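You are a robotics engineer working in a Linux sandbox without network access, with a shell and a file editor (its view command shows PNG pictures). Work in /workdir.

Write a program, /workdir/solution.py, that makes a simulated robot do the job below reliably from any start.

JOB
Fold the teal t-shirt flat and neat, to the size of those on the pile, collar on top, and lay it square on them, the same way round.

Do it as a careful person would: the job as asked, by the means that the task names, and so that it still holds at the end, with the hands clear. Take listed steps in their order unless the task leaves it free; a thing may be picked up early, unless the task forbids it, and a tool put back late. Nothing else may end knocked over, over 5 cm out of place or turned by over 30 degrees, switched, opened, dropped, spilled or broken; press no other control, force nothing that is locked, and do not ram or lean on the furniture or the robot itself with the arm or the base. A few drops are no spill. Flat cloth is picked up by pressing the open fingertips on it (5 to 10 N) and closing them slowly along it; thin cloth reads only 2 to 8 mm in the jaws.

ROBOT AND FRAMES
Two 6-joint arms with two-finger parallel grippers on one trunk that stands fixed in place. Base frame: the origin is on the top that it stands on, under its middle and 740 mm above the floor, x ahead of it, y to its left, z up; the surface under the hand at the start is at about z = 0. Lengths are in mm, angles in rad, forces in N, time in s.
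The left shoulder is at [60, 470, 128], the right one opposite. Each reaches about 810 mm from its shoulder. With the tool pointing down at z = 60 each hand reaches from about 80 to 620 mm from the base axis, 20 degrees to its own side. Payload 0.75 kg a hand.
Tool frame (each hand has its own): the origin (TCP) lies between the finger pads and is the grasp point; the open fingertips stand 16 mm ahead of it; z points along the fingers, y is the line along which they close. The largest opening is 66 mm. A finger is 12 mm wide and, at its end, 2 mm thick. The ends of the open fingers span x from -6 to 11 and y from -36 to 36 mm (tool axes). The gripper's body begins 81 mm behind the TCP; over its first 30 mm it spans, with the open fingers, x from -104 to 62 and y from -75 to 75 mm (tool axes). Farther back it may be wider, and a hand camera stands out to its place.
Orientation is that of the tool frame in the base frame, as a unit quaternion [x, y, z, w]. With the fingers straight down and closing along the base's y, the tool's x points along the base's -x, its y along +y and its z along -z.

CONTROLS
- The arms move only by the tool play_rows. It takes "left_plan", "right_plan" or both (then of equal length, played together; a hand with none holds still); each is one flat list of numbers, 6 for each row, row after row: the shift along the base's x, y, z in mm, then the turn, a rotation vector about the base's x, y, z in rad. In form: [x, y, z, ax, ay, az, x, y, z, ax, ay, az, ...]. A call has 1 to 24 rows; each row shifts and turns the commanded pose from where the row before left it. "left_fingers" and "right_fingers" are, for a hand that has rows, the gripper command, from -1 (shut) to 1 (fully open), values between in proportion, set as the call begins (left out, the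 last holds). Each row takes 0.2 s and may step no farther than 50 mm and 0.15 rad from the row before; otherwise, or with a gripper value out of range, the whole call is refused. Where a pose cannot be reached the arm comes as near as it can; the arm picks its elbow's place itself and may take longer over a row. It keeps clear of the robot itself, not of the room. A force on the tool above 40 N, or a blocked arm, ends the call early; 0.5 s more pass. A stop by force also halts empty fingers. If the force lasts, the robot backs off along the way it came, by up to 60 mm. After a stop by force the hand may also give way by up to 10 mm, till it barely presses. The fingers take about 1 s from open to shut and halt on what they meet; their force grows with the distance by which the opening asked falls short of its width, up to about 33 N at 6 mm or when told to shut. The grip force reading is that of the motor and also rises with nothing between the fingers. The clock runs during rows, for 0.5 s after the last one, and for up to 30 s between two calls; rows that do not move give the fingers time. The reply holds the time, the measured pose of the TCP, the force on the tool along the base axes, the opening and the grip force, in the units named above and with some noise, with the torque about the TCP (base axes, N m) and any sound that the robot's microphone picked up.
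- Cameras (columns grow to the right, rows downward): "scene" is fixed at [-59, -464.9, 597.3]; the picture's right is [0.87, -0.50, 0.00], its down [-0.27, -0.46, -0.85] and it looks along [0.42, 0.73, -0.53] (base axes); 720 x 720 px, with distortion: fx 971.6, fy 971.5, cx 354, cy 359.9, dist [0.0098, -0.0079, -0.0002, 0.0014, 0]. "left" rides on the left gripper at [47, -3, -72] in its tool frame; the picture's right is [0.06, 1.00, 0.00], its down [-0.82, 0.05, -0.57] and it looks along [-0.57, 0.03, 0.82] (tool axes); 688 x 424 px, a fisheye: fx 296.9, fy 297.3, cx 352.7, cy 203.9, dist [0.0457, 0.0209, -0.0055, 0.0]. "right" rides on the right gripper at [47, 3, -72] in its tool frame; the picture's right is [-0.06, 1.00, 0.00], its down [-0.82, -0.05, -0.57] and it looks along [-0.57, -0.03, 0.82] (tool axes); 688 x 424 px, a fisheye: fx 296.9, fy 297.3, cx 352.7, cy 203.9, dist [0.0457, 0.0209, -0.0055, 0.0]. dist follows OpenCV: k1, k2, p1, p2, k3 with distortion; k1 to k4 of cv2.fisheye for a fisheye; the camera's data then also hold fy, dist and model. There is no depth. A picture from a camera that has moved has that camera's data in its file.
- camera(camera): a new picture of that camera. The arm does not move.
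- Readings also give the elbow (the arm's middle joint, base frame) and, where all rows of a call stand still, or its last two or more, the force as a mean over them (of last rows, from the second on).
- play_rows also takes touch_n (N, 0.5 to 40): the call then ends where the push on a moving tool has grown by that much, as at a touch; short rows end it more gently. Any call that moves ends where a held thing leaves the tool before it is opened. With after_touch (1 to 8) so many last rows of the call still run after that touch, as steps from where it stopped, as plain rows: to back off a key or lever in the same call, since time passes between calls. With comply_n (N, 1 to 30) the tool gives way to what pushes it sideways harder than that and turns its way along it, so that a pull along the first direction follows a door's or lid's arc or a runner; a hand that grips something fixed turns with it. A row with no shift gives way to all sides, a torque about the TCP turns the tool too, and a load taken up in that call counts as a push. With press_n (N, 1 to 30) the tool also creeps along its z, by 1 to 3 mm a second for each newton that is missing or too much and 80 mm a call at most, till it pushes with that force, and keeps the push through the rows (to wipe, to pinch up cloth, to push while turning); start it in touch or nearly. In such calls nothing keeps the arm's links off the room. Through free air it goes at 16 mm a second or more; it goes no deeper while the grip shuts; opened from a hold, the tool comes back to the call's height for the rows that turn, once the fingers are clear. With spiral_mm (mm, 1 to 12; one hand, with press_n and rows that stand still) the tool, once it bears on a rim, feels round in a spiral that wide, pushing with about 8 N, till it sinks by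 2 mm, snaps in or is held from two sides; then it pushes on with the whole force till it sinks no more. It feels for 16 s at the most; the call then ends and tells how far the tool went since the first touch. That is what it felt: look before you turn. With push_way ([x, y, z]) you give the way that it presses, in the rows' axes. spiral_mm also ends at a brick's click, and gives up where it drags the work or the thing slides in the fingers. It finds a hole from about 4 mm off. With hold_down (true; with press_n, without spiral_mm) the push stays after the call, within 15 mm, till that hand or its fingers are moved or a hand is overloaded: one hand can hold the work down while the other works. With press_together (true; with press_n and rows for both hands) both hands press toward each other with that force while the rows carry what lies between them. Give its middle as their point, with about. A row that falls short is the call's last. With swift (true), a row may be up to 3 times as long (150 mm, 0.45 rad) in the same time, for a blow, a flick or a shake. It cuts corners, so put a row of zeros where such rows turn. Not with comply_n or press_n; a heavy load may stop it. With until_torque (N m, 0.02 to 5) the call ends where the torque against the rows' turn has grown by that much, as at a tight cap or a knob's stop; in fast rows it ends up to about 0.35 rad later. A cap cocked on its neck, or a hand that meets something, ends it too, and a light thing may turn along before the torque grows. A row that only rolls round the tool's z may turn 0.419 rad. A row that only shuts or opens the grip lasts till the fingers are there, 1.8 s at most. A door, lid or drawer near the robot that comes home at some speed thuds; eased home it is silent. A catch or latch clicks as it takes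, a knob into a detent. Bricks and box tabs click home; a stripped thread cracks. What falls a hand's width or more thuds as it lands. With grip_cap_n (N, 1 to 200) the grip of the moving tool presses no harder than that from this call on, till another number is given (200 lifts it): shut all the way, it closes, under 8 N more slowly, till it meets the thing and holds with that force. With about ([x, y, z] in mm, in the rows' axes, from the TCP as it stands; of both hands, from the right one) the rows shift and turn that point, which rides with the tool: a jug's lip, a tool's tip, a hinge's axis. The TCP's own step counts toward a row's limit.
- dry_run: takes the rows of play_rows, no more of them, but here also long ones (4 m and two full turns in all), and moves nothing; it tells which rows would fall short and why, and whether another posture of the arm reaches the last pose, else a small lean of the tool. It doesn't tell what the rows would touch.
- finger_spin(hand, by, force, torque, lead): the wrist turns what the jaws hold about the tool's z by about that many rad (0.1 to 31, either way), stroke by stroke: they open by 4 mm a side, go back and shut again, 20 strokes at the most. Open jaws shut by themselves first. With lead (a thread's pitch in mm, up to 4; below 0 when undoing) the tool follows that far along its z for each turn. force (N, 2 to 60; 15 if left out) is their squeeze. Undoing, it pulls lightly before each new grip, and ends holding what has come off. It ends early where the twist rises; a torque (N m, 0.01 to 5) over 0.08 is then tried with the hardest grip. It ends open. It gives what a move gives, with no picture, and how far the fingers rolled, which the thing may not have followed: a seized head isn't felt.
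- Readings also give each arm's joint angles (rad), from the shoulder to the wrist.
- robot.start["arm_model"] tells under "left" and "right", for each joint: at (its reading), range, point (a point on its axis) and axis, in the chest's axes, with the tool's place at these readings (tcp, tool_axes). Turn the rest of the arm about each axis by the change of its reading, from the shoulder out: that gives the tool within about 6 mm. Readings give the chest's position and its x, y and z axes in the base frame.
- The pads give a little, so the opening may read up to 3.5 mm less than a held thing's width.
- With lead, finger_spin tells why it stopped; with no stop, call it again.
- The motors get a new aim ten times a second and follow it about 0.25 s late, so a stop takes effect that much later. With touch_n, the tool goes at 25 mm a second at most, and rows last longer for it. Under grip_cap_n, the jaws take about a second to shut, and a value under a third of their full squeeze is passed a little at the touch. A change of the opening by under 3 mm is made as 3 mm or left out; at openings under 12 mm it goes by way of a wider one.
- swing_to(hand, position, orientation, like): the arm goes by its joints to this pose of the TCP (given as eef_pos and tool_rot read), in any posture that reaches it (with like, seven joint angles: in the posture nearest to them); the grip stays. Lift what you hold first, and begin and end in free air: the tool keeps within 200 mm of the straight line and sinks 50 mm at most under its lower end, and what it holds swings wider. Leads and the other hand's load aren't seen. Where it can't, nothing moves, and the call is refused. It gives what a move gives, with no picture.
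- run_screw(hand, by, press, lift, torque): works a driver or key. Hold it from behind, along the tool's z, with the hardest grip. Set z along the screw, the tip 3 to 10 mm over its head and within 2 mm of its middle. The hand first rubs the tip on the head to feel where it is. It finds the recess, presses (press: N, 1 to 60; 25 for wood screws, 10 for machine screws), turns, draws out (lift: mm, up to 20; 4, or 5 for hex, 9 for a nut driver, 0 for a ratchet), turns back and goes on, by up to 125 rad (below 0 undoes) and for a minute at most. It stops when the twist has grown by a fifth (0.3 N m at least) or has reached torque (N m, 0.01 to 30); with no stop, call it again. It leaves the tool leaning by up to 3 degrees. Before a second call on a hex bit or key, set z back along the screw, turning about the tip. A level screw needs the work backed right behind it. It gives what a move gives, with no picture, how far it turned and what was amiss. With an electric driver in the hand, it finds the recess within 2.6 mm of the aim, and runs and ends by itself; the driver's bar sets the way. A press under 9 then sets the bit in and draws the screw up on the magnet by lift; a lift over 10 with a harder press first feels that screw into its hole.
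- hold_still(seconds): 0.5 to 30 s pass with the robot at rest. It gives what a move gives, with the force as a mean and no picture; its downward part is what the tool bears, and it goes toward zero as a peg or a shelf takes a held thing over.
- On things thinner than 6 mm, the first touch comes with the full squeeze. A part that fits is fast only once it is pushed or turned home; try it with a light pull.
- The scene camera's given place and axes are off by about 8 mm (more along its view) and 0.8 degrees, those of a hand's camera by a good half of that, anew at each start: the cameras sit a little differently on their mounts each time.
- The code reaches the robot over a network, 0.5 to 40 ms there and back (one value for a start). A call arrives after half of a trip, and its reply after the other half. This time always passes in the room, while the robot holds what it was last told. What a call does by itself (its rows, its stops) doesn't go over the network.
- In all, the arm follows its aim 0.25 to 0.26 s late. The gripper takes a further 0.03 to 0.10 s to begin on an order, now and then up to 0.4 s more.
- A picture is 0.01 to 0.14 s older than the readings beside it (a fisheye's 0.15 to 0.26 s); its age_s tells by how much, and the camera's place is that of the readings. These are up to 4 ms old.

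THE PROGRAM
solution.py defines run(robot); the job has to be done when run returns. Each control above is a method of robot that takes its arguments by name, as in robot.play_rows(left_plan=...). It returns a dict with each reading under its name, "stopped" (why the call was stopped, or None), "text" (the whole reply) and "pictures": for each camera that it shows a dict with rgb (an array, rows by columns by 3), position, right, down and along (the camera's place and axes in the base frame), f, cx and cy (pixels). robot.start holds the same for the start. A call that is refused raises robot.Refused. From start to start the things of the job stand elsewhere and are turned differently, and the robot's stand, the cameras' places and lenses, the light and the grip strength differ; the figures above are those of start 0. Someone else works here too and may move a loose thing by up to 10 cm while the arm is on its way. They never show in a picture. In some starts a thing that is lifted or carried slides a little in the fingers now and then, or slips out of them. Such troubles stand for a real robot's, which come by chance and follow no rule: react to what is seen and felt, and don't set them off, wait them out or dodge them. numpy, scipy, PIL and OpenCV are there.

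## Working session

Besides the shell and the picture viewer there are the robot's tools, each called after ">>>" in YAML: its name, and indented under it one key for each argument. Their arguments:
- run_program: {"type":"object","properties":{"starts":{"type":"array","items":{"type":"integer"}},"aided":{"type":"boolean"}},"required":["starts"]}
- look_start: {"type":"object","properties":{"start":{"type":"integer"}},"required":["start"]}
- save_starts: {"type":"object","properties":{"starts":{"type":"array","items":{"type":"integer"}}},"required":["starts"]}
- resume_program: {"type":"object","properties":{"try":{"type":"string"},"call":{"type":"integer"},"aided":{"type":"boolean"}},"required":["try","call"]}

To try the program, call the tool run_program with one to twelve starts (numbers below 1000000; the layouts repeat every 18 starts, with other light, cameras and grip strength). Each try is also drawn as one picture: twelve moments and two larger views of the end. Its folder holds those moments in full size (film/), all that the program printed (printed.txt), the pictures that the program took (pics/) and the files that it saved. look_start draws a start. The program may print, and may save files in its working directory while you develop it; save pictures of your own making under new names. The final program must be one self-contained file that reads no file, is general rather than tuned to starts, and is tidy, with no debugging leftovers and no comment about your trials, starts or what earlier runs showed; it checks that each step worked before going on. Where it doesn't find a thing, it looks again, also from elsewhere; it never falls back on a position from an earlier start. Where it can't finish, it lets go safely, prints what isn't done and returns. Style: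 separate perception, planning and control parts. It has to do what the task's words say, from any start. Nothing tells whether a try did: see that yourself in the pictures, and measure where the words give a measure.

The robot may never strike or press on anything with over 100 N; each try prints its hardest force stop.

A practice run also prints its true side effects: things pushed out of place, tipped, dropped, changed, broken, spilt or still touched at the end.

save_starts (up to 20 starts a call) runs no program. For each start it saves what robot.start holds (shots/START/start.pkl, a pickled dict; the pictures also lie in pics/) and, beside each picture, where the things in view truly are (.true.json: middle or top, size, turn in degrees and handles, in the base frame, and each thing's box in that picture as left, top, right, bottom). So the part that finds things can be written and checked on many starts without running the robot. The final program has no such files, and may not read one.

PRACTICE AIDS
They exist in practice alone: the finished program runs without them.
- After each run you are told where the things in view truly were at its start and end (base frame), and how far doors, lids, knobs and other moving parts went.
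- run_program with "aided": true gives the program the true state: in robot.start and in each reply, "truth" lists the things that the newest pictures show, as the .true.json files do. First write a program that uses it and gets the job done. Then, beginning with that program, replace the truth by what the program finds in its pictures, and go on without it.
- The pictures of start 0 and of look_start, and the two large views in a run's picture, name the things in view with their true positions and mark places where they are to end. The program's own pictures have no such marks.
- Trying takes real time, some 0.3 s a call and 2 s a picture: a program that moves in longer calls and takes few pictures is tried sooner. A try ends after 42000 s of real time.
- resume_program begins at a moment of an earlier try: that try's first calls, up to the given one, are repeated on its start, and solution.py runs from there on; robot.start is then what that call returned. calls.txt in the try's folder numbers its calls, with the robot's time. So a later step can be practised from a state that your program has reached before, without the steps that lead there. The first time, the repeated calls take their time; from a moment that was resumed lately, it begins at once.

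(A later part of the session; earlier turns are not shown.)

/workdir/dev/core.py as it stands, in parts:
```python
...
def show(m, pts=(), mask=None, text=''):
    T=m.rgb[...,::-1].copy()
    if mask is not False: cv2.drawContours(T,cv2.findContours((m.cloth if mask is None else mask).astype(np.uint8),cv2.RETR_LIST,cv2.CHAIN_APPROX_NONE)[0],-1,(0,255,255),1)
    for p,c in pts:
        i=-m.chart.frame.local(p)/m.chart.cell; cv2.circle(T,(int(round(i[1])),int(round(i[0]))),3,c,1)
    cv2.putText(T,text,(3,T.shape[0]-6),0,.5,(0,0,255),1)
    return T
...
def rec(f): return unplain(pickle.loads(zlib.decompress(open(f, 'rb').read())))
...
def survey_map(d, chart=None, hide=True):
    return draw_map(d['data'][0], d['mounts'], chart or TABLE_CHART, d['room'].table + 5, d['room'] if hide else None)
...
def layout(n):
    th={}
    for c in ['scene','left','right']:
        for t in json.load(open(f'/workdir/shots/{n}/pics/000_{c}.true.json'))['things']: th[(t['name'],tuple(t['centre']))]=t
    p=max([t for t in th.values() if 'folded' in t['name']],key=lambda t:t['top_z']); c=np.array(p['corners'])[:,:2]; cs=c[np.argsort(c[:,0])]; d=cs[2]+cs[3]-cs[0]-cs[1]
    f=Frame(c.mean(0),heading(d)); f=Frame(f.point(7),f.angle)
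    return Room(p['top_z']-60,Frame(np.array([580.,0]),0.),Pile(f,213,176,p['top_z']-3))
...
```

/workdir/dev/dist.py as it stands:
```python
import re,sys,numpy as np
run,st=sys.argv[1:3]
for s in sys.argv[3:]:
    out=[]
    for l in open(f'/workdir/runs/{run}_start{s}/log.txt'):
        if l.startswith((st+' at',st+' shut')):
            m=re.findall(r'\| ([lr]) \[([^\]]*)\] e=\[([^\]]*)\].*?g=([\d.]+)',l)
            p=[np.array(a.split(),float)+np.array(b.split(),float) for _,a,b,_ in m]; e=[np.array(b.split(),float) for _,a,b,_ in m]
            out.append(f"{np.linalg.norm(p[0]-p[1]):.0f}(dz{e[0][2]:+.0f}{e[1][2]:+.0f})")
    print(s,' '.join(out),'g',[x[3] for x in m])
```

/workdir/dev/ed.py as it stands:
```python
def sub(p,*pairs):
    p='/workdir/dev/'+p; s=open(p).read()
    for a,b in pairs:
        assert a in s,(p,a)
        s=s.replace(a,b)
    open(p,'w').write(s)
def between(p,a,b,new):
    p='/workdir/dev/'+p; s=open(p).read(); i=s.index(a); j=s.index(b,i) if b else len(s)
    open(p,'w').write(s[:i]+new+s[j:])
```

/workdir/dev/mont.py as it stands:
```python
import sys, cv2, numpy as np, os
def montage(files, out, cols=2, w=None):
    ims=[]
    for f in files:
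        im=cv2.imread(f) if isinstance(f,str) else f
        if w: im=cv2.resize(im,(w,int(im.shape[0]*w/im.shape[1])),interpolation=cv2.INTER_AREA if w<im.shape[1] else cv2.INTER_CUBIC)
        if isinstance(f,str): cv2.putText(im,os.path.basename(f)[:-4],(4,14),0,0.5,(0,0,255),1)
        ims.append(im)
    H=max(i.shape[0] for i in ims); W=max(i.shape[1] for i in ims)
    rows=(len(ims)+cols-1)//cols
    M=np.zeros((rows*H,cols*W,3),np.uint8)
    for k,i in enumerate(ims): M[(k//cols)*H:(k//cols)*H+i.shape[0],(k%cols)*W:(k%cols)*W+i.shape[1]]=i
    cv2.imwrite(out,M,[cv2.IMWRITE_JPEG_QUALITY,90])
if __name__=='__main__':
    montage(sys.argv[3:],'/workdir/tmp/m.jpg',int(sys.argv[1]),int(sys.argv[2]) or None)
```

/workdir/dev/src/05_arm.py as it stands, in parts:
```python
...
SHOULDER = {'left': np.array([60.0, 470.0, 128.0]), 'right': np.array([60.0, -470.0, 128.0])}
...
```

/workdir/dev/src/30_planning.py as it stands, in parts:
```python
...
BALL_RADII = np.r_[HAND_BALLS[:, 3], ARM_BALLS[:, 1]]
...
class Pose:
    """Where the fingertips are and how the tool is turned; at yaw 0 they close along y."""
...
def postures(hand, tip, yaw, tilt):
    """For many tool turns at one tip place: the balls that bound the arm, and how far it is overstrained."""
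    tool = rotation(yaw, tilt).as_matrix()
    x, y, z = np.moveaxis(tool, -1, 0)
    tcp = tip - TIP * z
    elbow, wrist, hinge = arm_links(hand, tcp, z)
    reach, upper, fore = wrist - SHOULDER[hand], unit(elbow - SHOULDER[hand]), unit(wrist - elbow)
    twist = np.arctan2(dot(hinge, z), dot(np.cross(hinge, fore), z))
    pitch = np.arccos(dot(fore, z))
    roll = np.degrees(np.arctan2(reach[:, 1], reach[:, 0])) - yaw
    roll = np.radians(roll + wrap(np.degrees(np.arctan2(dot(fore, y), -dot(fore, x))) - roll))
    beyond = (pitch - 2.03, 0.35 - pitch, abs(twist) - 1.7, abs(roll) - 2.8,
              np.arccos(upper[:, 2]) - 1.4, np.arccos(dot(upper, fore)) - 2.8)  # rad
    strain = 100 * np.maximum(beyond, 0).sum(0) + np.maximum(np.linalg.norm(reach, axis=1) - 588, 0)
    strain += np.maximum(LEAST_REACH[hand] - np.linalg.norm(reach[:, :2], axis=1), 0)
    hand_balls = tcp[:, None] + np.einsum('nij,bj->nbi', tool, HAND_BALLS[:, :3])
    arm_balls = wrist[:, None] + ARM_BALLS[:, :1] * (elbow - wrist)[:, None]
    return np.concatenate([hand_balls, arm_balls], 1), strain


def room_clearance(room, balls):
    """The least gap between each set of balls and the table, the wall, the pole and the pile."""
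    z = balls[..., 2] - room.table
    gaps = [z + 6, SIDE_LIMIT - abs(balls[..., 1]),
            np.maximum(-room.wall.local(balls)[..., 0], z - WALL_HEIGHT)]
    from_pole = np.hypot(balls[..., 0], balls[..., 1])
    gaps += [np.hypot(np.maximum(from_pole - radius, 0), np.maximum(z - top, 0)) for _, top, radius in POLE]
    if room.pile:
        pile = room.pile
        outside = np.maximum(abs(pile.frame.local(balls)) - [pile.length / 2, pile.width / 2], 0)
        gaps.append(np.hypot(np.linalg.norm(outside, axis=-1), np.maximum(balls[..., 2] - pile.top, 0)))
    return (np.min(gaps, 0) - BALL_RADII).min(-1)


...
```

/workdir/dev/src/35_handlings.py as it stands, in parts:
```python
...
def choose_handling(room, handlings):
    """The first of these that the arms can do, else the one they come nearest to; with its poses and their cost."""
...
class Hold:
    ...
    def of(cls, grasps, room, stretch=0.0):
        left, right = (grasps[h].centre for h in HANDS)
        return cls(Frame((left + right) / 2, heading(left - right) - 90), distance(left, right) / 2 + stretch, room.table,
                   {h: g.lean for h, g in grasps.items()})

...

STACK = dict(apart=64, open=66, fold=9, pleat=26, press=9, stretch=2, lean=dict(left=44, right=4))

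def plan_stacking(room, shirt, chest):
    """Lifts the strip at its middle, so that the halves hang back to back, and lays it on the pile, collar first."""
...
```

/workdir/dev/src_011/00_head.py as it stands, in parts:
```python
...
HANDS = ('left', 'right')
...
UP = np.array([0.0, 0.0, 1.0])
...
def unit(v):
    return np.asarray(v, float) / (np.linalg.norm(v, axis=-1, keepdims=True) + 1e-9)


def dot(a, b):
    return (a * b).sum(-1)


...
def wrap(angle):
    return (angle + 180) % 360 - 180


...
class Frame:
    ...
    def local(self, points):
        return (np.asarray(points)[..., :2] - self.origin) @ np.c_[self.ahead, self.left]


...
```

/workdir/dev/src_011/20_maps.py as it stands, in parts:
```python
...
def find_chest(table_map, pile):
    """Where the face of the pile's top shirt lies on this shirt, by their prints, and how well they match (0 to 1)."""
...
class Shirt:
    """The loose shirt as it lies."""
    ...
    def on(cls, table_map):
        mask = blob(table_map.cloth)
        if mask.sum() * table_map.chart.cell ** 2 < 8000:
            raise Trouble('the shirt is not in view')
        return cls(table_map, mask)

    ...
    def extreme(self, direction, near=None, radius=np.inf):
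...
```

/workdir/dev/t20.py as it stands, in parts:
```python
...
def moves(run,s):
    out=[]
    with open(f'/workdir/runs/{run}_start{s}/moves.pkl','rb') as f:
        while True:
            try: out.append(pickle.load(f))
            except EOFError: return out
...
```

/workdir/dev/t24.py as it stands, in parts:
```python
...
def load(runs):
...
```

```bash
cd /workdir/dev; grep -h -A1 '!!' ../runs/012_start*/log.txt | cut -c1-230 | head -50; python3 dist.py 012 K 560906 318394 776676 625280 787209 413711 169303 451281 13887 443147 570296 324364 | cut -c1-200; cat t30.py; python3 - <<'E'
exec(open('/workdir/dev/core.py').read())
for n in range(18):
    p=layout(n).pile; print(n,p.frame.origin.round(),round(p.frame.angle),end=' | ')
E
```

```text
   !! B 116.6 left hand out of reach, approa row 1 (row 1: the arm would meet the robot's body; short by 8.0 mm and 0.0 rad)
J survey t=130.2 w=598 open=0.92 top=22.0 own=[[184, 309, 2], [108, 20, 4], [400, -75, -1], [476, 236, -5]] neck=[541.0, 50.0, -4.0]
--
   !! B 116.9 left hand out of reach, approa row 4 (row 4: the arm would meet the robot's body; short by 3.0 mm and 0.017 rad)
B at t=116.9 w=575 | l [181 302   4] e=[ 3.7 -1.4  2.9] yaw=-153 tilt=[37  0] g=1.7 F=[ 0 -6  4] | r [107  68   4] e=[-1.3 -2.2 -5. ] yaw=117 tilt=[-3 -9] g=2.3 F=[  0 -11   0]
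   !! B 118.7 left hand out of reach, approa row 1 (row 1: the arm would meet the robot's body; short by 17.0 mm and 0.0 rad)
J survey t=133.2 w=606 open=0.92 top=27.0 own=[[185, 330, 8], [103, 49, -4], [361, -82, -7], [475, 259, -7]] neck=[535.0, 65.0, -6.0]
--
   !! B 115.6 left hand out of reach, approa row 1 (row 1: the arm would meet the robot's body; short by 9.0 mm and 0.0 rad)
J survey t=130.3 w=595 open=0.93 top=20.0 own=[[176, 305, -1], [106, 29, 1], [374, -88, -5], [460, 247, -5]] neck=[537.0, 74.0, -5.0]
--
   !! K 214.9 left hand out of reach, approa row 4 (row 4: the arm would meet the robot's body; short by 8.0 mm and 0.122 rad)
K at t=214.9 w=1328 | l [  31 -209   71] e=[15.1  6.5 12.7] yaw=-69 tilt=[ 10 -46] g=6.2 F=[ 1  9 -1] | r [  51 -261   64] e=[10.2  5.5  9.2] yaw=-69 tilt=[-15  -9] g=6.4 F=[1 3 2]
   !! K 215.6 left hand out of reach, approa row 1 (row 1: the arm would meet the robot's body; short by 9.0 mm and 0.105 rad)
K at t=215.6 w=1353 | l [  31 -209   71] e=[15.1  6.5 12.3] yaw=-69 tilt=[ 10 -46] g=6.2 F=[ 1  8 -1] | r [  51 -261   64] e=[7.5 4.2 6.6] yaw=-69 tilt=[-13 -10] g=6.4 F=[1 2 3]
   !! K 218.3 left hand out of reach, approa row 1 (row 1: the arm would meet the robot's body; short by 10.0 mm and 0.0 rad)
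Z pile t=230.5 w=1486
560906 45(dz+10+5) 50(dz+5-3) 48(dz-8+1) 49(dz-2-4) 50(dz+4+0) 51(dz-4-3) g ['6.8', '6.5']
318394 59(dz+10+5) 63(dz+1-3) 64(dz-5-2) 65(dz+1+1) 64(dz+2+2) 64(dz-5-2) g ['7.6', '6.4']
776676 58(dz+9+6) 64(dz+2-2) 64(dz-2-4) 62(dz-10+1) 63(dz-2-3) 63(dz+1-2) g ['6.2', '6.4']
625280 67(dz+8+4) 68(dz+2-4) 72(dz-2-2) 72(dz-6+1) 70(dz+2-1) 71(dz+2-1) g ['6.6', '6.2']
787209 51(dz+10+3) 54(dz-1-3) 57(dz-2+0) 58(dz-5-2) 55(dz-13-1) 55(dz-1-2) g ['6.7', '7.1']
413711 55(dz+9+4) 61(dz+1-3) 60(dz+3-2) 57(dz-7-0) 61(dz+4+2) 60(dz-6+2) g ['6.1', '6.3']
169303 50(dz+9+2) 56(dz+3-3) 54(dz-1-2) 56(dz-12+2) 55(dz+3-2) 55(dz-3-2) g ['6.8', '6.5']
451281 67(dz+9+3) 71(dz+2-2) 71(dz-1-1) 73(dz-9-0) 72(dz-1-3) 73(dz-1-1) g ['7.0', '6.4']
13887 53(dz+9+4) 56(dz+5-2) 57(dz-9-3) 58(dz-1-1) 57(dz-8-3) 61(dz+1-2) g ['6.1', '6.9']
443147 61(dz+7+1) 65(dz+2-6) 66(dz+2-3) 66(dz-4-1) 66(dz-4+1) 64(dz+1+2) g ['7.0', '6.3']
570296 51(dz+8+2) 54(dz+2-3) 53(dz-6-1) 57(dz-0-3) 57(dz+3-1) 56(dz+13+9) 57(dz+12+7) g ['6.2', '6.4']
324364 64(dz+10+4) 69(dz+2-4) 70(dz-8+0) 69(dz+4+2) 68(dz-2+3) 70(dz-2-1) g ['6.5', '6.8']
exec(open('/workdir/dev/core.py').read())
for n in range(18):
    room=layout(n); pile=room.pile; out=[]
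    for rear in HANDS:
        s=SIDES[rear]
        chest=Frame(np.array([400.,60]),-10.)
        ends={h:chest.point(-105 if h==rear else 92,82) for h in HANDS}
        grasps={h:Grasp(ends[h],chest.ahead*(-1 if h==rear else 1),chest.angle+90,50,15,'edge') for h in HANDS}
        hold=replace(Hold.of(grasps,room,3),floor=pile.top)
        place=Frame(pile.frame.point(-7),pile.frame.angle+90*s)
        row=[]
        for st in [(100,362),(15,251),(-65,180),(-40,170),(0,97,-15),(83,16,-30)]:
            w=hold.over(place,s*st[0],st[1],s*(st[2] if len(st)>2 else 0))
            pinch,path,cost=plan_carry(room,grasps,[[w]]); p=path[0][0]
            row.append(('X' if cost>FORBIDDEN else ' ')+'%3d'%np.linalg.norm(p['left'].tilt-w['left'].tilt)+'/%2d'%np.linalg.norm(p['right'].tilt-w['right'].tilt))
        out.append(' '.join(row))
    print('%2d'%n,pile.frame.origin.round(),'%3d'%pile.frame.angle,'Lrear',out[0],'| Rrear',out[1])
0 [ 132. -231.] 21 | 1 [ 152. -181.] 4 | 2 [ 114. -208.] 21 | 3 [ 148. -255.] -24 | 4 [ 177. -225.] 16 | 5 [ 209. -161.] 37 | 6 [  97. -167.] 6 | 7 [ 197. -240.] 10 | 8 [ 128. -187.] 7 | 9 [  80. -235.] -19 | 10 [ 137. -217.] 23 | 11 [  97. -193.] -10 | 12 [ 125. -210.] -21 | 13 [ 129. -244.] -13 | 14 [ 180. -225.] 9 | 15 [  89. -225.] -22 | 16 [ 148. -262.] -9 | 17 [ 186. -161.] 18 | 
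```

```bash
cd /workdir/dev; cat > t31.py <<'E'
exec(open('/workdir/dev/core.py').read())
rows=[]
for f in glob.glob('/workdir/runs/0*_start*/moves.pkl'):
    with open(f,'rb') as g:
        while True:
            try: st,k,r=pickle.load(g)
            except EOFError: break
            for h in HANDS:
                if h+'_plan' not in k: continue
                bad=any('reach' in key and key.startswith(h) and 'body' in str(v) for key,v in r.items())
                tool=Rot.from_quat(r[h+'_tool_rot']); tcp=np.array(r[h+'_eef_pos']); p=Pose.of(h,tcp+16*tool.apply(UP),tool)
                balls,_=postures(h,p.tip,np.array([p.yaw]),p.tilt[None]); b=balls[0]; wrist=b[8]
                gp=np.hypot(b[:,0],b[:,1])-BALL_RADII; gs=np.linalg.norm((b-SHOULDER[h])[:9,:2],axis=1)-BALL_RADII[:9]
                rows.append((bad,f.split('/')[3],st,h,np.linalg.norm(wrist-SHOULDER[h]),gs.min(),gs.argmin(),gp.min(),gp.argmin(),b[gp.argmin()].round(),p.tip.round(),round(p.yaw),p.tilt.round(),np.round(r[h+'_joint angles'],1)))
fmt=lambda r:f"{r[1]} {r[2]} {r[3][0]} ws={r[4]:.0f} gs={r[5]:.0f}#{r[6]} gp={r[7]:.0f}#{r[8]}{r[9]} {r[10]} {r[11]} {r[12]} {r[13]}"
print('BAD'); [print(fmt(r)) for r in rows if r[0]]
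ok=[r for r in rows if not r[0]]
print('near shoulder'); [print(fmt(r)) for r in sorted(ok,key=lambda r:r[4])[:6]]
print('near pole'); [print(fmt(r)) for r in sorted(ok,key=lambda r:r[7])[:10]]
E
python3 t31.py
```

```text
BAD
010_start5 B l ws=192 gs=107#3 gp=259#8[ 84. 291. 193.] [195. 316.   9.] 22 [31.  7.] [ 1.4 -0.2  0.   2.7 -0.8  0.9  2.4]
009_start13 B l ws=162 gs=85#3 gp=300#2[158. 289. 148.] [187. 316.  32.] 27 [25. -8.] [ 1.3 -0.5  0.   2.8 -0.6  0.7  2.2]
009_start13 B l ws=163 gs=85#3 gp=300#2[158. 289. 148.] [188. 316.  32.] 27 [25. -8.] [ 1.3 -0.5  0.   2.8 -0.6  0.7  2.2]
012_start443147 B l ws=177 gs=107#2 gp=225#6[ 32. 261.  66.] [190. 293.  12.] -158 [39. -2.] [ 1.6 -0.2  0.   2.7 -1.   0.9 -0.3]
012_start443147 B l ws=177 gs=107#2 gp=225#6[ 31. 262.  65.] [189. 293.  12.] -159 [40. -2.] [ 1.6 -0.2  0.   2.7 -1.   0.9 -0.3]
011_start7 B l ws=180 gs=104#2 gp=219#6[  4. 257.  78.] [159. 284.  12.] -157 [36. -5.] [ 1.7 -0.2  0.   2.7 -0.9  0.9 -0.3]
009_start9 B l ws=161 gs=81#8 gp=250#6[ 40. 286. 133.] [184. 309.  44.] -152 [ 29. -10.] [ 1.4 -0.6  0.   2.8 -0.7  0.8 -0.8]
009_start9 B l ws=161 gs=82#8 gp=250#6[ 41. 285. 131.] [184. 309.  42.] -152 [ 29. -10.] [ 1.4 -0.6  0.   2.8 -0.7  0.8 -0.8]
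009_start9 B l ws=161 gs=82#8 gp=250#6[ 41. 285. 131.] [184. 309.  42.] -152 [ 29. -10.] [ 1.4 -0.6  0.   2.8 -0.7  0.8 -0.8]
009_start7 K r ws=236 gs=97#2 gp=296#3[ 137. -296.  173.] [ 129. -363.   71.] 12 [ -9. -11.] [ 1.  -0.5  0.   2.5  0.   1.3  0.7]
011_start1 B l ws=185 gs=103#2 gp=218#6[ 29. 254.  84.] [178. 302.  17.] -152 [35.  1.] [ 1.6 -0.2  0.   2.7 -0.8  0.9 -0.4]
011_start1 B l ws=186 gs=103#2 gp=218#6[ 29. 254.  82.] [178. 302.  16.] -152 [35.  2.] [ 1.6 -0.2  0.   2.7 -0.8  0.9 -0.4]
011_start1 B l ws=184 gs=102#2 gp=219#6[ 29. 255.  82.] [178. 302.  16.] -152 [35.  1.] [ 1.6 -0.2  0.   2.7 -0.8  0.9 -0.4]
009_start1 B l ws=165 gs=88#3 gp=287#2[145. 282. 157.] [185. 305.  44.] 28 [31. -9.] [ 1.5 -0.5  0.   2.8 -0.8  0.8  2.5]
009_start1 B l ws=165 gs=88#3 gp=287#2[146. 281. 156.] [185. 305.  43.] 28 [31. -9.] [ 1.5 -0.5  0.   2.8 -0.8  0.8  2.5]
009_start1 B l ws=165 gs=88#3 gp=287#2[146. 281. 156.] [185. 305.  43.] 28 [31. -9.] [ 1.5 -0.5  0.   2.8 -0.8  0.8  2.5]
011_start5 B l ws=180 gs=106#2 gp=228#6[ 35. 264.  73.] [194. 297.  21.] -159 [40. -1.] [ 1.6 -0.2  0.   2.7 -1.   0.9 -0.4]
011_start5 B l ws=180 gs=106#2 gp=228#6[ 35. 264.  73.] [194. 297.  21.] -159 [40. -1.] [ 1.6 -0.2  0.   2.7 -1.   0.9 -0.4]
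011_start5 B l ws=180 gs=106#2 gp=228#6[ 35. 264.  72.] [194. 297.  21.] -159 [40. -1.] [ 1.6 -0.2  0.   2.7 -1.   0.9 -0.4]
009_start0 B l ws=157 gs=79#3 gp=317#2[167. 304. 129.] [199. 348.  21.] 18 [24. -1.] [ 1.2 -0.5  0.   2.8 -0.6  0.7  1.9]
009_start0 B l ws=157 gs=79#3 gp=317#2[167. 304. 129.] [200. 349.  20.] 18 [24. -0.] [ 1.2 -0.5  0.   2.8 -0.6  0.7  1.9]
009_start0 B l ws=157 gs=76#3 gp=318#2[166. 307. 131.] [198. 352.  23.] 18 [25.  0.] [ 1.2 -0.5  0.   2.8 -0.6  0.8  1.9]
009_start0 K r ws=223 gs=57#6 gp=293#4[  86. -303.  176.] [  83. -358.   77.] -69 [-10.  -8.] [ 1.2 -0.6  0.   2.6  0.1  1.4  2.3]
012_start413711 B l ws=182 gs=105#3 gp=266#2[145. 259. 122.] [183. 299.  13.] 28 [31. -1.] [ 1.5 -0.3  0.   2.7 -0.8  0.8  2.6]
011_start2 B l ws=165 gs=101#2 gp=217#6[ 19. 254.  75.] [173. 288.  12.] -150 [39. -7.] [ 1.7 -0.2  0.   2.8 -1.   0.8 -0.1]
009_start2 B l ws=165 gs=84#3 gp=288#2[144. 284. 153.] [184. 313.  42.] 29 [32. -7.] [ 1.5 -0.5  0.   2.8 -0.8  0.8  2.5]
009_start2 B l ws=165 gs=84#3 gp=288#2[144. 284. 153.] [184. 313.  42.] 29 [32. -7.] [ 1.5 -0.5  0.   2.8 -0.8  0.8  2.5]
009_start2 B l ws=165 gs=84#3 gp=288#2[144. 284. 153.] [184. 313.  42.] 29 [32. -7.] [ 1.5 -0.5  0.   2.8 -0.8  0.8  2.5]
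012_start570296 B l ws=164 gs=101#2 gp=216#6[ 20. 253.  73.] [173. 288.   9.] -149 [39. -8.] [ 1.7 -0.2  0.   2.8 -1.1  0.8 -0. ]
012_start570296 K l ws=530 gs=477#8 gp=-13#9[ 17.   8. 247.] [  50. -200.   79.] -67 [ 12. -45.] [ 1.7  0.7  0.   1.2 -0.5  0.5  0.8]
012_start570296 K l ws=531 gs=477#8 gp=-13#9[ 17.   8. 247.] [  50. -200.   79.] -67 [ 12. -45.] [ 1.7  0.7  0.   1.2 -0.5  0.5  0.8]
012_start570296 K l ws=532 gs=478#8 gp=-15#9[ 15.   7. 249.] [  49. -200.   81.] -67 [ 12. -45.] [ 1.7  0.7  0.   1.2 -0.5  0.5  0.8]
012_start570296 Z l ws=532 gs=478#8 gp=-15#9[ 15.   7. 249.] [  49. -200.   81.] -67 [ 12. -45.] [ 1.7  0.7  0.   1.2 -0.5  0.5  0.8]
009_start11 B l ws=159 gs=85#3 gp=322#2[176. 305. 131.] [210. 348.  23.] 20 [26. -1.] [ 1.1 -0.5  0.   2.8 -0.6  0.7  1.9]
009_start11 B l ws=159 gs=85#3 gp=322#2[176. 305. 131.] [210. 349.  23.] 20 [26. -1.] [ 1.1 -0.5  0.   2.8 -0.6  0.7  1.9]
009_start4 B l ws=169 gs=89#3 gp=318#8[122. 340. 217.] [208. 346.  19.] 23 [24.  1.] [ 1.1 -0.4  0.   2.8 -0.6  0.7  2. ]
009_start4 B l ws=169 gs=89#3 gp=317#8[122. 340. 217.] [208. 346.  19.] 23 [23.  2.] [ 1.1 -0.4  0.   2.8 -0.6  0.7  2. ]
009_start6 B l ws=164 gs=87#3 gp=287#2[145. 282. 155.] [186. 307.  43.] 25 [31. -9.] [ 1.4 -0.5  0.   2.8 -0.8  0.8  2.4]
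009_start6 B l ws=164 gs=87#3 gp=287#2[145. 282. 154.] [187. 308.  42.] 25 [31. -9.] [ 1.4 -0.5  0.   2.8 -0.8  0.8  2.4]
009_start6 B l ws=164 gs=87#3 gp=287#2[145. 282. 154.] [187. 308.  42.] 25 [31. -9.] [ 1.4 -0.5  0.   2.8 -0.8  0.8  2.4]
010_start1 B l ws=179 gs=103#2 gp=217#6[ 22. 254.  68.] [175. 297.   6.] -152 [37. -1.] [ 1.7 -0.1  0.   2.7 -0.9  0.9 -0.3]
near shoulder
009_start0 B l ws=157 gs=79#3 gp=316#2[166. 304. 127.] [199. 349.  19.] 18 [24. -0.] [ 1.2 -0.5  0.   2.8 -0.6  0.7  1.9]
009_start11 B l ws=159 gs=85#3 gp=322#2[176. 305. 130.] [211. 349.  22.] 19 [26. -0.] [ 1.1 -0.5  0.   2.8 -0.6  0.7  1.9]
009_start9 B l ws=161 gs=82#8 gp=250#6[ 41. 285. 131.] [183. 309.  42.] -152 [ 29. -10.] [ 1.4 -0.6  0.   2.8 -0.7  0.8 -0.8]
009_start13 B l ws=163 gs=85#3 gp=300#2[158. 289. 148.] [188. 316.  32.] 27 [25. -8.] [ 1.3 -0.5  0.   2.8 -0.6  0.7  2.2]
009_start13 B l ws=163 gs=82#8 gp=303#2[160. 292. 156.] [190. 315.  40.] 27 [ 25. -10.] [ 1.3 -0.6  0.   2.8 -0.6  0.7  2.1]
009_start6 B l ws=163 gs=87#8 gp=288#2[146. 282. 154.] [188. 307.  43.] 25 [31. -9.] [ 1.4 -0.5  0.   2.8 -0.8  0.8  2.4]
near pole
012_start570296 Z l ws=501 gs=443#8 gp=-18#8[ 21. -16. 247.] [  76. -145.   83.] -59 [ 16. -37.] [ 1.6  0.5  0.   1.4 -0.5  0.6  0.9]
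012_start570296 K l ws=531 gs=477#8 gp=-13#9[ 17.   8. 247.] [  51. -199.   78.] -67 [ 12. -45.] [ 1.7  0.7  0.   1.2 -0.5  0.5  0.8]
009_start13 B r ws=551 gs=462#4 gp=23#3[ 45.  27. 159.] [99. 36. 49.] 120 [ 6. -7.] [ 1.5  0.7  0.   1.1 -0.1  1.5 -0.5]
009_start11 B r ws=562 gs=482#4 gp=23#9[ 53.  16. 272.] [99. 70. 52.] 113 [13. -1.] [ 1.6  0.8  0.   1.  -0.2  1.5 -0.4]
011_start7 K l ws=552 gs=490#8 gp=24#9[ 56.  -5. 280.] [  83. -217.  121.] -84 [  8. -46.] [ 1.6  0.7  0.   1.  -0.2  0.6  0.2]
011_start11 K l ws=478 gs=414#8 gp=25#2[ 23. -50. 185.] [  59. -137.  108.] -103 [ -6. -44.] [ 1.5  0.4  0.   1.5  0.3  0.4 -0.5]
009_start4 B r ws=566 gs=485#4 gp=26#9[ 54.  21. 269.] [101.  73.  50.] 112 [13. -2.] [ 1.6  0.8  0.   0.9 -0.2  1.5 -0.4]
009_start2 B r ws=550 gs=410#6 gp=27#2[ 47.  32. 154.] [101.  43.  46.] -63 [ 6. -6.] [ 1.5  0.7  0.   1.1 -0.1  1.5  2.6]
012_start413711 K l ws=493 gs=423#8 gp=27#8[ 71.   3. 287.] [  91. -139.  127.] -73 [  6. -41.] [ 1.5  0.4  0.   1.4 -0.2  0.6  0.4]
011_start6 K l ws=475 gs=409#8 gp=27#2[ 18. -54. 207.] [  48. -134.  119.] -87 [-10. -45.] [ 1.5  0.4  0.   1.5  0.4  0.5 -0.3]
```

```bash
cd /workdir/dev; ls ../runs/012_start570296/film; grep 'plan' ../runs/012_start*/log.txt | grep -v 'cost [0-9][0-9][0-9]\?[0-9]\? ' | cut -c1-150; python3 - <<'E'
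import cv2
im=cv2.imread('/workdir/runs/012_start570296/film.png'); print(im.shape); h=im.shape[0]
cv2.imwrite('/workdir/tmp/m.jpg',cv2.resize(im,None,fx=1200/im.shape[1],fy=1200/im.shape[1],interpolation=cv2.INTER_AREA))
E
```

```text
00_0s.png
01_21s.png
02_35s.png
03_55s.png
04_74s.png
05_100s.png
06_112s.png
07_141s.png
08_163s.png
09_207s.png
10_220s.png
11_234s.png
(1000, 1280, 3)
```

View /workdir/tmp/m.jpg

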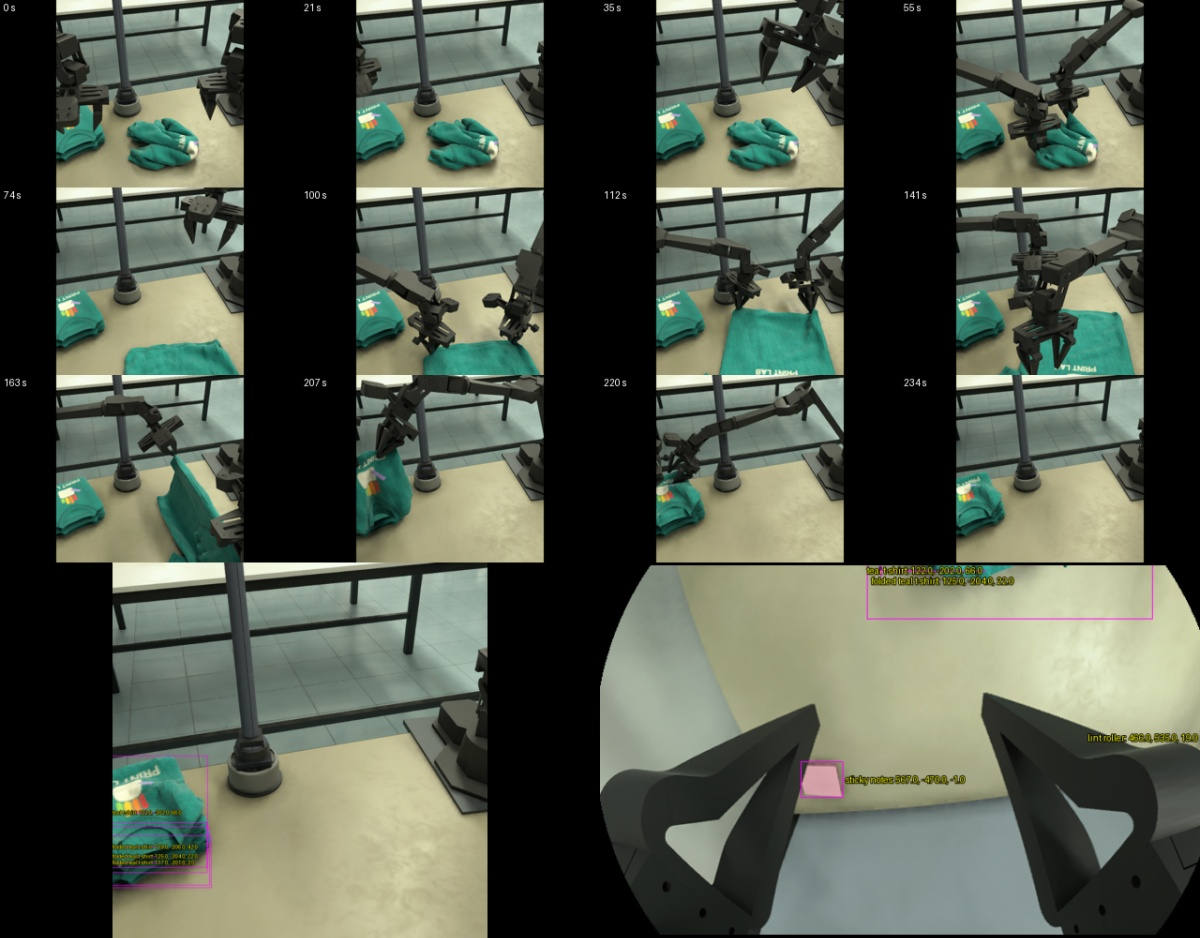

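```bash
cd /workdir/dev; cp -r src src_012; python3 - <<'E'
from ed import *
sub('src/30_planning.py',
("from_pole = np.hypot(balls[..., 0], balls[..., 1])","from_pole = np.hypot(np.maximum(balls[..., 0], 0), balls[..., 1])  # no arm gets round behind it"),
("np.arccos(dot(upper, fore)) - 2.8)","np.arccos(dot(upper, fore)) - 2.45)"))
sub('src/35_handlings.py',("zig=32","zig=27"),("apart=64","apart=74"))
E
cat > t10.py <<'E'
exec(open('/workdir/dev/core.py').read())
d=rec(glob.glob('/workdir/runs/012_start318394/*K_survey.pkl')[0]); m=survey_map(d); sh=Shirt.on(m); ch,sc=find_chest(m,d['room'].pile)
for n in sys.argv[1:] or range(18):
    room=layout(int(n)); t=time.time()
    h,pinch,paths,cost=choose_handling(room,plan_stacking(room,sh,ch))
    print(n,round(cost),'%.1fs'%(time.time()-t),'start',room.pile.frame.local(paths[1][0]['left'].tip).round()[0],' '.join('|'+' '.join(f"{p[k].yaw-pinch[k].yaw-wrap(room.pile.frame.angle-ch.angle):.0f}{p[k].tilt.round().astype(int)}" for k in HANDS) for p in (paths[1][0],paths[-1][0])))
E
python3 t10.py
```

```text
0 300 3.6s start 132.0 |-0[ 16 -41] -0[-1  4] |-0[ -8 -49] -0[-25 -12]
1 189 3.4s start 132.0 |-0[  3 -44] -0[0 4] |-0[ -5 -44] -0[-16  -4]
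2 307 3.3s start 132.0 |-0[ 16 -41] -0[-1  4] |-0[-16 -49] -0[-33  -4]
3 501 9.8s start 102.0 |-0[ -2 -80] -0[-14   4] |-0[-18 -40] -0[-38   4]
4 220 3.3s start 132.0 |-0[ 12 -50] -0[-1  4] |-0[  4 -42] -0[-25  -4]
5 183 3.4s start 132.0 |-0[ 26 -35] -0[-2  3] |-0[ 10 -43] -0[-2  3]
6 283 3.3s start 132.0 |-0[  5 -44] -0[0 4] |-0[-35 -36] -0[-16   4]
7 233 3.4s start 131.0 |-0[  7 -59] -0[-1  4] |-0[  7 -43] -0[-25  -4]
8 220 3.4s start 132.0 |-0[  6 -44] -0[-1  4] |-0[-10 -44] -0[-17  -4]
9 510 3.3s start 131.0 |-0[  2 -66] -0[-23   4] |-0[-22 -42] -0[-47  -4]
10 274 3.3s start 131.0 |-0[ 17 -40] -0[-2  4] |-0[ -7 -48] -0[-34  -4]
11 328 3.2s start 132.0 |-0[ -7 -51] -0[-7 -4] |-0[-15 -35] -0[-31   4]
12 406 3.2s start 132.0 |-0[ -8 -65] -0[-7 -4] |-0[-16 -41] -0[-39   4]
13 390 3.2s start 132.0 |-0[  6 -67] -0[-7 -4] |-0[-10 -43] -0[-31  -4]
14 211 3.1s start 131.0 |-0[  7 -51] -0[-1  4] |-0[  7 -43] -0[-17  -4]
15 493 3.3s start 131.0 |-0[  0 -65] -0[-23  -4] |-0[-16 -41] -0[-47   4]
16 407 3.4s start 132.0 |-0[  1 -75] -0[-7  4] |-0[ -7 -43] -0[-31 -12]
17 155 3.3s start 132.0 |-0[ 13 -42] -0[-1  4] |-0[  5 -42] -0[-1  4]
```

```bash
cd /workdir/dev; cat > t32.py <<'E'
exec(open('/workdir/dev/core.py').read())
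run=sys.argv[1]
for st in sys.argv[2]:
  for f in sorted(glob.glob(f'/workdir/runs/{run}_start*/*{st}_survey.pkl')):
    d=rec(f); m=survey_map(d); sh=Shirt.on(m); ch,sc=find_chest(m,d['room'].pile); s=f.split('start')[1].split('/')[0]
    if ch is None: print(st,s,round(sh.area/1000),None); continue
    a,b=ch.local(sh.points).T
    row=' '.join(f"{b[abs(a-x)<2].max():.0f}/{b[abs(a-x)<2].min():.0f}" if (abs(a-x)<2).any() else '-' for x in (60,0,-60,-115,-200,-280)) if st!='A' else ''
    hem=[ch.local(sh.extreme(unit(-ch.ahead+k*ch.left))).round().astype(int).tolist() for k in (1,-1)] if st!='A' else ''
    print(st,s,round(sh.area/1000),f'{sc:.2f} {ch.angle:.0f} a {a.min():.0f}..{a.max():.0f}',row,hem)
E
python3 t32.py 012 ABJK
```

```text
A 13887 37 0.22 -26 a -179..50  
A 169303 36 0.20 128 a -107..130  
A 318394 34 None
A 324364 36 0.22 151 a -71..152  
A 413711 36 0.21 -68 a -159..71  
A 443147 34 0.21 -180 a -78..136  
A 451281 34 0.15 90 a -224..12  
A 560906 34 0.20 148 a -100..127  
A 570296 34 0.18 154 a -108..125  
A 625280 36 0.21 155 a -98..130  
A 776676 36 0.21 -52 a -173..57  
A 787209 36 0.23 155 a -78..140  
B 13887 101 0.24 -86 a -273..212 64/-243 50/-237 48/-232 78/-227 80/-207 - [[-266, 84], [-205, -202]]
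B 169303 101 0.28 101 a -280..201 240/-70 252/-61 261/-4 270/-42 31/-26 10/6 [[-131, 257], [-273, 2]]
B 318394 96 0.24 93 a -278..205 233/-67 249/-54 258/-5 259/-32 53/-15 - [[-134, 242], [-261, -4]]
B 324364 102 0.28 -82 a -266..213 60/-241 26/-241 71/-234 90/-227 100/-197 - [[-261, 103], [-222, -192]]
B 413711 102 0.18 -84 a -272..203 61/-243 41/-247 50/-232 88/-224 93/-201 - [[-265, 96], [-232, -190]]
B 443147 99 0.26 -82 a -271..205 56/-233 32/-243 55/-234 93/-223 98/-189 - [[-268, 103], [-218, -180]]
B 451281 99 0.27 100 a -288..205 235/-72 251/-52 260/-4 263/-33 55/-14 28/12 [[-137, 247], [-271, 2]]
B 560906 100 0.28 -76 a -269..213 64/-241 72/-239 90/-232 98/-223 109/-196 - [[-266, 107], [-219, -194]]
B 570296 103 0.23 -81 a -269..217 59/-251 30/-244 72/-236 93/-225 102/-194 - [[-262, 109], [-206, -192]]
B 625280 102 0.24 -81 a -267..198 55/-241 27/-242 68/-232 95/-221 98/-198 - [[-264, 100], [-220, -187]]
B 776676 103 0.26 -81 a -265..210 59/-249 29/-244 58/-234 91/-226 100/-204 - [[-259, 93], [-222, -195]]
B 787209 97 0.25 -85 a -270..215 59/-226 28/-231 71/-226 84/-217 87/-190 - [[-264, 87], [-205, -186]]
J 13887 141 1.03 0 a -332..110 162/-142 196/-200 180/-184 164/-160 166/-156 162/-152 [[-316, 151], [-314, -141]]
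J 169303 139 1.04 0 a -330..110 158/-142 192/-200 178/-196 164/-154 166/-152 164/-146 [[-303, 157], [-320, -134]]
J 318394 136 1.00 -4 a -326..111 159/-136 195/-214 157/-210 163/-152 167/-146 147/-139 [[-285, 143], [-310, -125]]
J 324364 144 1.02 -8 a -328..112 173/-150 205/-219 201/-205 165/-158 165/-154 164/-151 [[-314, 157], [-311, -140]]
J 413711 139 1.03 -14 a -328..109 162/-153 193/-193 174/-207 163/-159 166/-156 155/-151 [[-311, 161], [-316, -142]]
J 443147 139 1.04 -16 a -329..110 172/-128 201/-199 179/-199 163/-153 166/-151 162/-144 [[-309, 165], [-320, -130]]
J 451281 142 1.01 -2 a -329..115 165/-147 207/-197 187/-225 163/-159 166/-152 162/-145 [[-310, 157], [-319, -132]]
J 560906 141 1.04 -16 a -328..105 158/-136 213/-216 196/-208 158/-158 162/-152 163/-149 [[-312, 161], [-315, -133]]
J 570296 142 1.01 -12 a -333..112 170/-139 196/-209 200/-211 164/-155 167/-149 170/-145 [[-309, 157], [-315, -135]]
J 625280 140 1.02 -9 a -330..110 167/-153 196/-201 203/-184 164/-154 167/-151 158/-150 [[-317, 155], [-319, -135]]
J 776676 141 1.03 -9 a -330..113 165/-159 194/-191 191/-194 162/-160 163/-157 158/-156 [[-313, 154], [-316, -143]]
J 787209 141 1.04 0 a -328..110 152/-132 246/-208 202/-212 164/-154 166/-146 164/-142 [[-304, 159], [-323, -122]]
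K 13887 73 1.04 8 a -327..109 69/-92 76/-92 82/-90 84/-86 84/-88 85/-87 [[-324, 83], [-324, -84]]
K 169303 74 1.05 6 a -330..111 81/-85 85/-84 91/-80 97/-74 100/-69 102/-71 [[-321, 101], [-329, -66]]
K 318394 76 1.06 6 a -334..115 83/-87 87/-82 91/-86 93/-86 88/-85 88/-83 [[-324, 84], [-331, -82]]
K 324364 75 1.05 5 a -328..111 86/-83 91/-80 96/-82 97/-82 97/-78 98/-79 [[-321, 98], [-325, -77]]
K 413711 73 1.05 6 a -331..118 86/-81 91/-78 93/-78 93/-76 90/-75 88/-77 [[-325, 85], [-326, -76]]
K 443147 71 1.06 7 a -328..113 85/-81 90/-79 93/-76 94/-75 92/-71 88/-71 [[-320, 87], [-326, -66]]
K 451281 77 1.02 7 a -333..113 81/-84 90/-85 98/-86 101/-83 99/-79 98/-75 [[-325, 92], [-331, -71]]
K 560906 73 1.07 6 a -329..112 80/-87 83/-84 87/-82 89/-83 86/-86 82/-83 [[-326, 81], [-327, -82]]
K 570296 76 1.01 5 a -331..113 84/-85 91/-84 97/-84 97/-82 97/-80 92/-79 [[-322, 88], [-329, -79]]
K 625280 73 1.03 6 a -330..115 77/-89 83/-86 87/-86 89/-86 84/-81 80/-85 [[-326, 77], [-324, -79]]
K 776676 75 1.04 7 a -329..111 83/-83 88/-85 93/-84 96/-81 95/-77 94/-79 [[-325, 91], [-324, -80]]
K 787209 70 1.08 5 a -328..119 72/-87 77/-84 80/-82 83/-80 83/-80 78/-81 [[-323, 76], [-326, -79]]
```

```bash
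cd /workdir/dev; python3 - <<'E'
exec(open('/workdir/dev/core.py').read())
ims=[]
for s in ('13887','318394','787209'):
  for st in 'ABJK':
    d=rec(glob.glob(f'/workdir/runs/012_start{s}/*{st}_survey.pkl')[0]); m=survey_map(d); ims.append(show(m,[],Shirt.on(m).mask,s+st)[20:360,40:400])
montage(ims,'/workdir/tmp/m.jpg',4,400)
E
```

```text
(no output)
```

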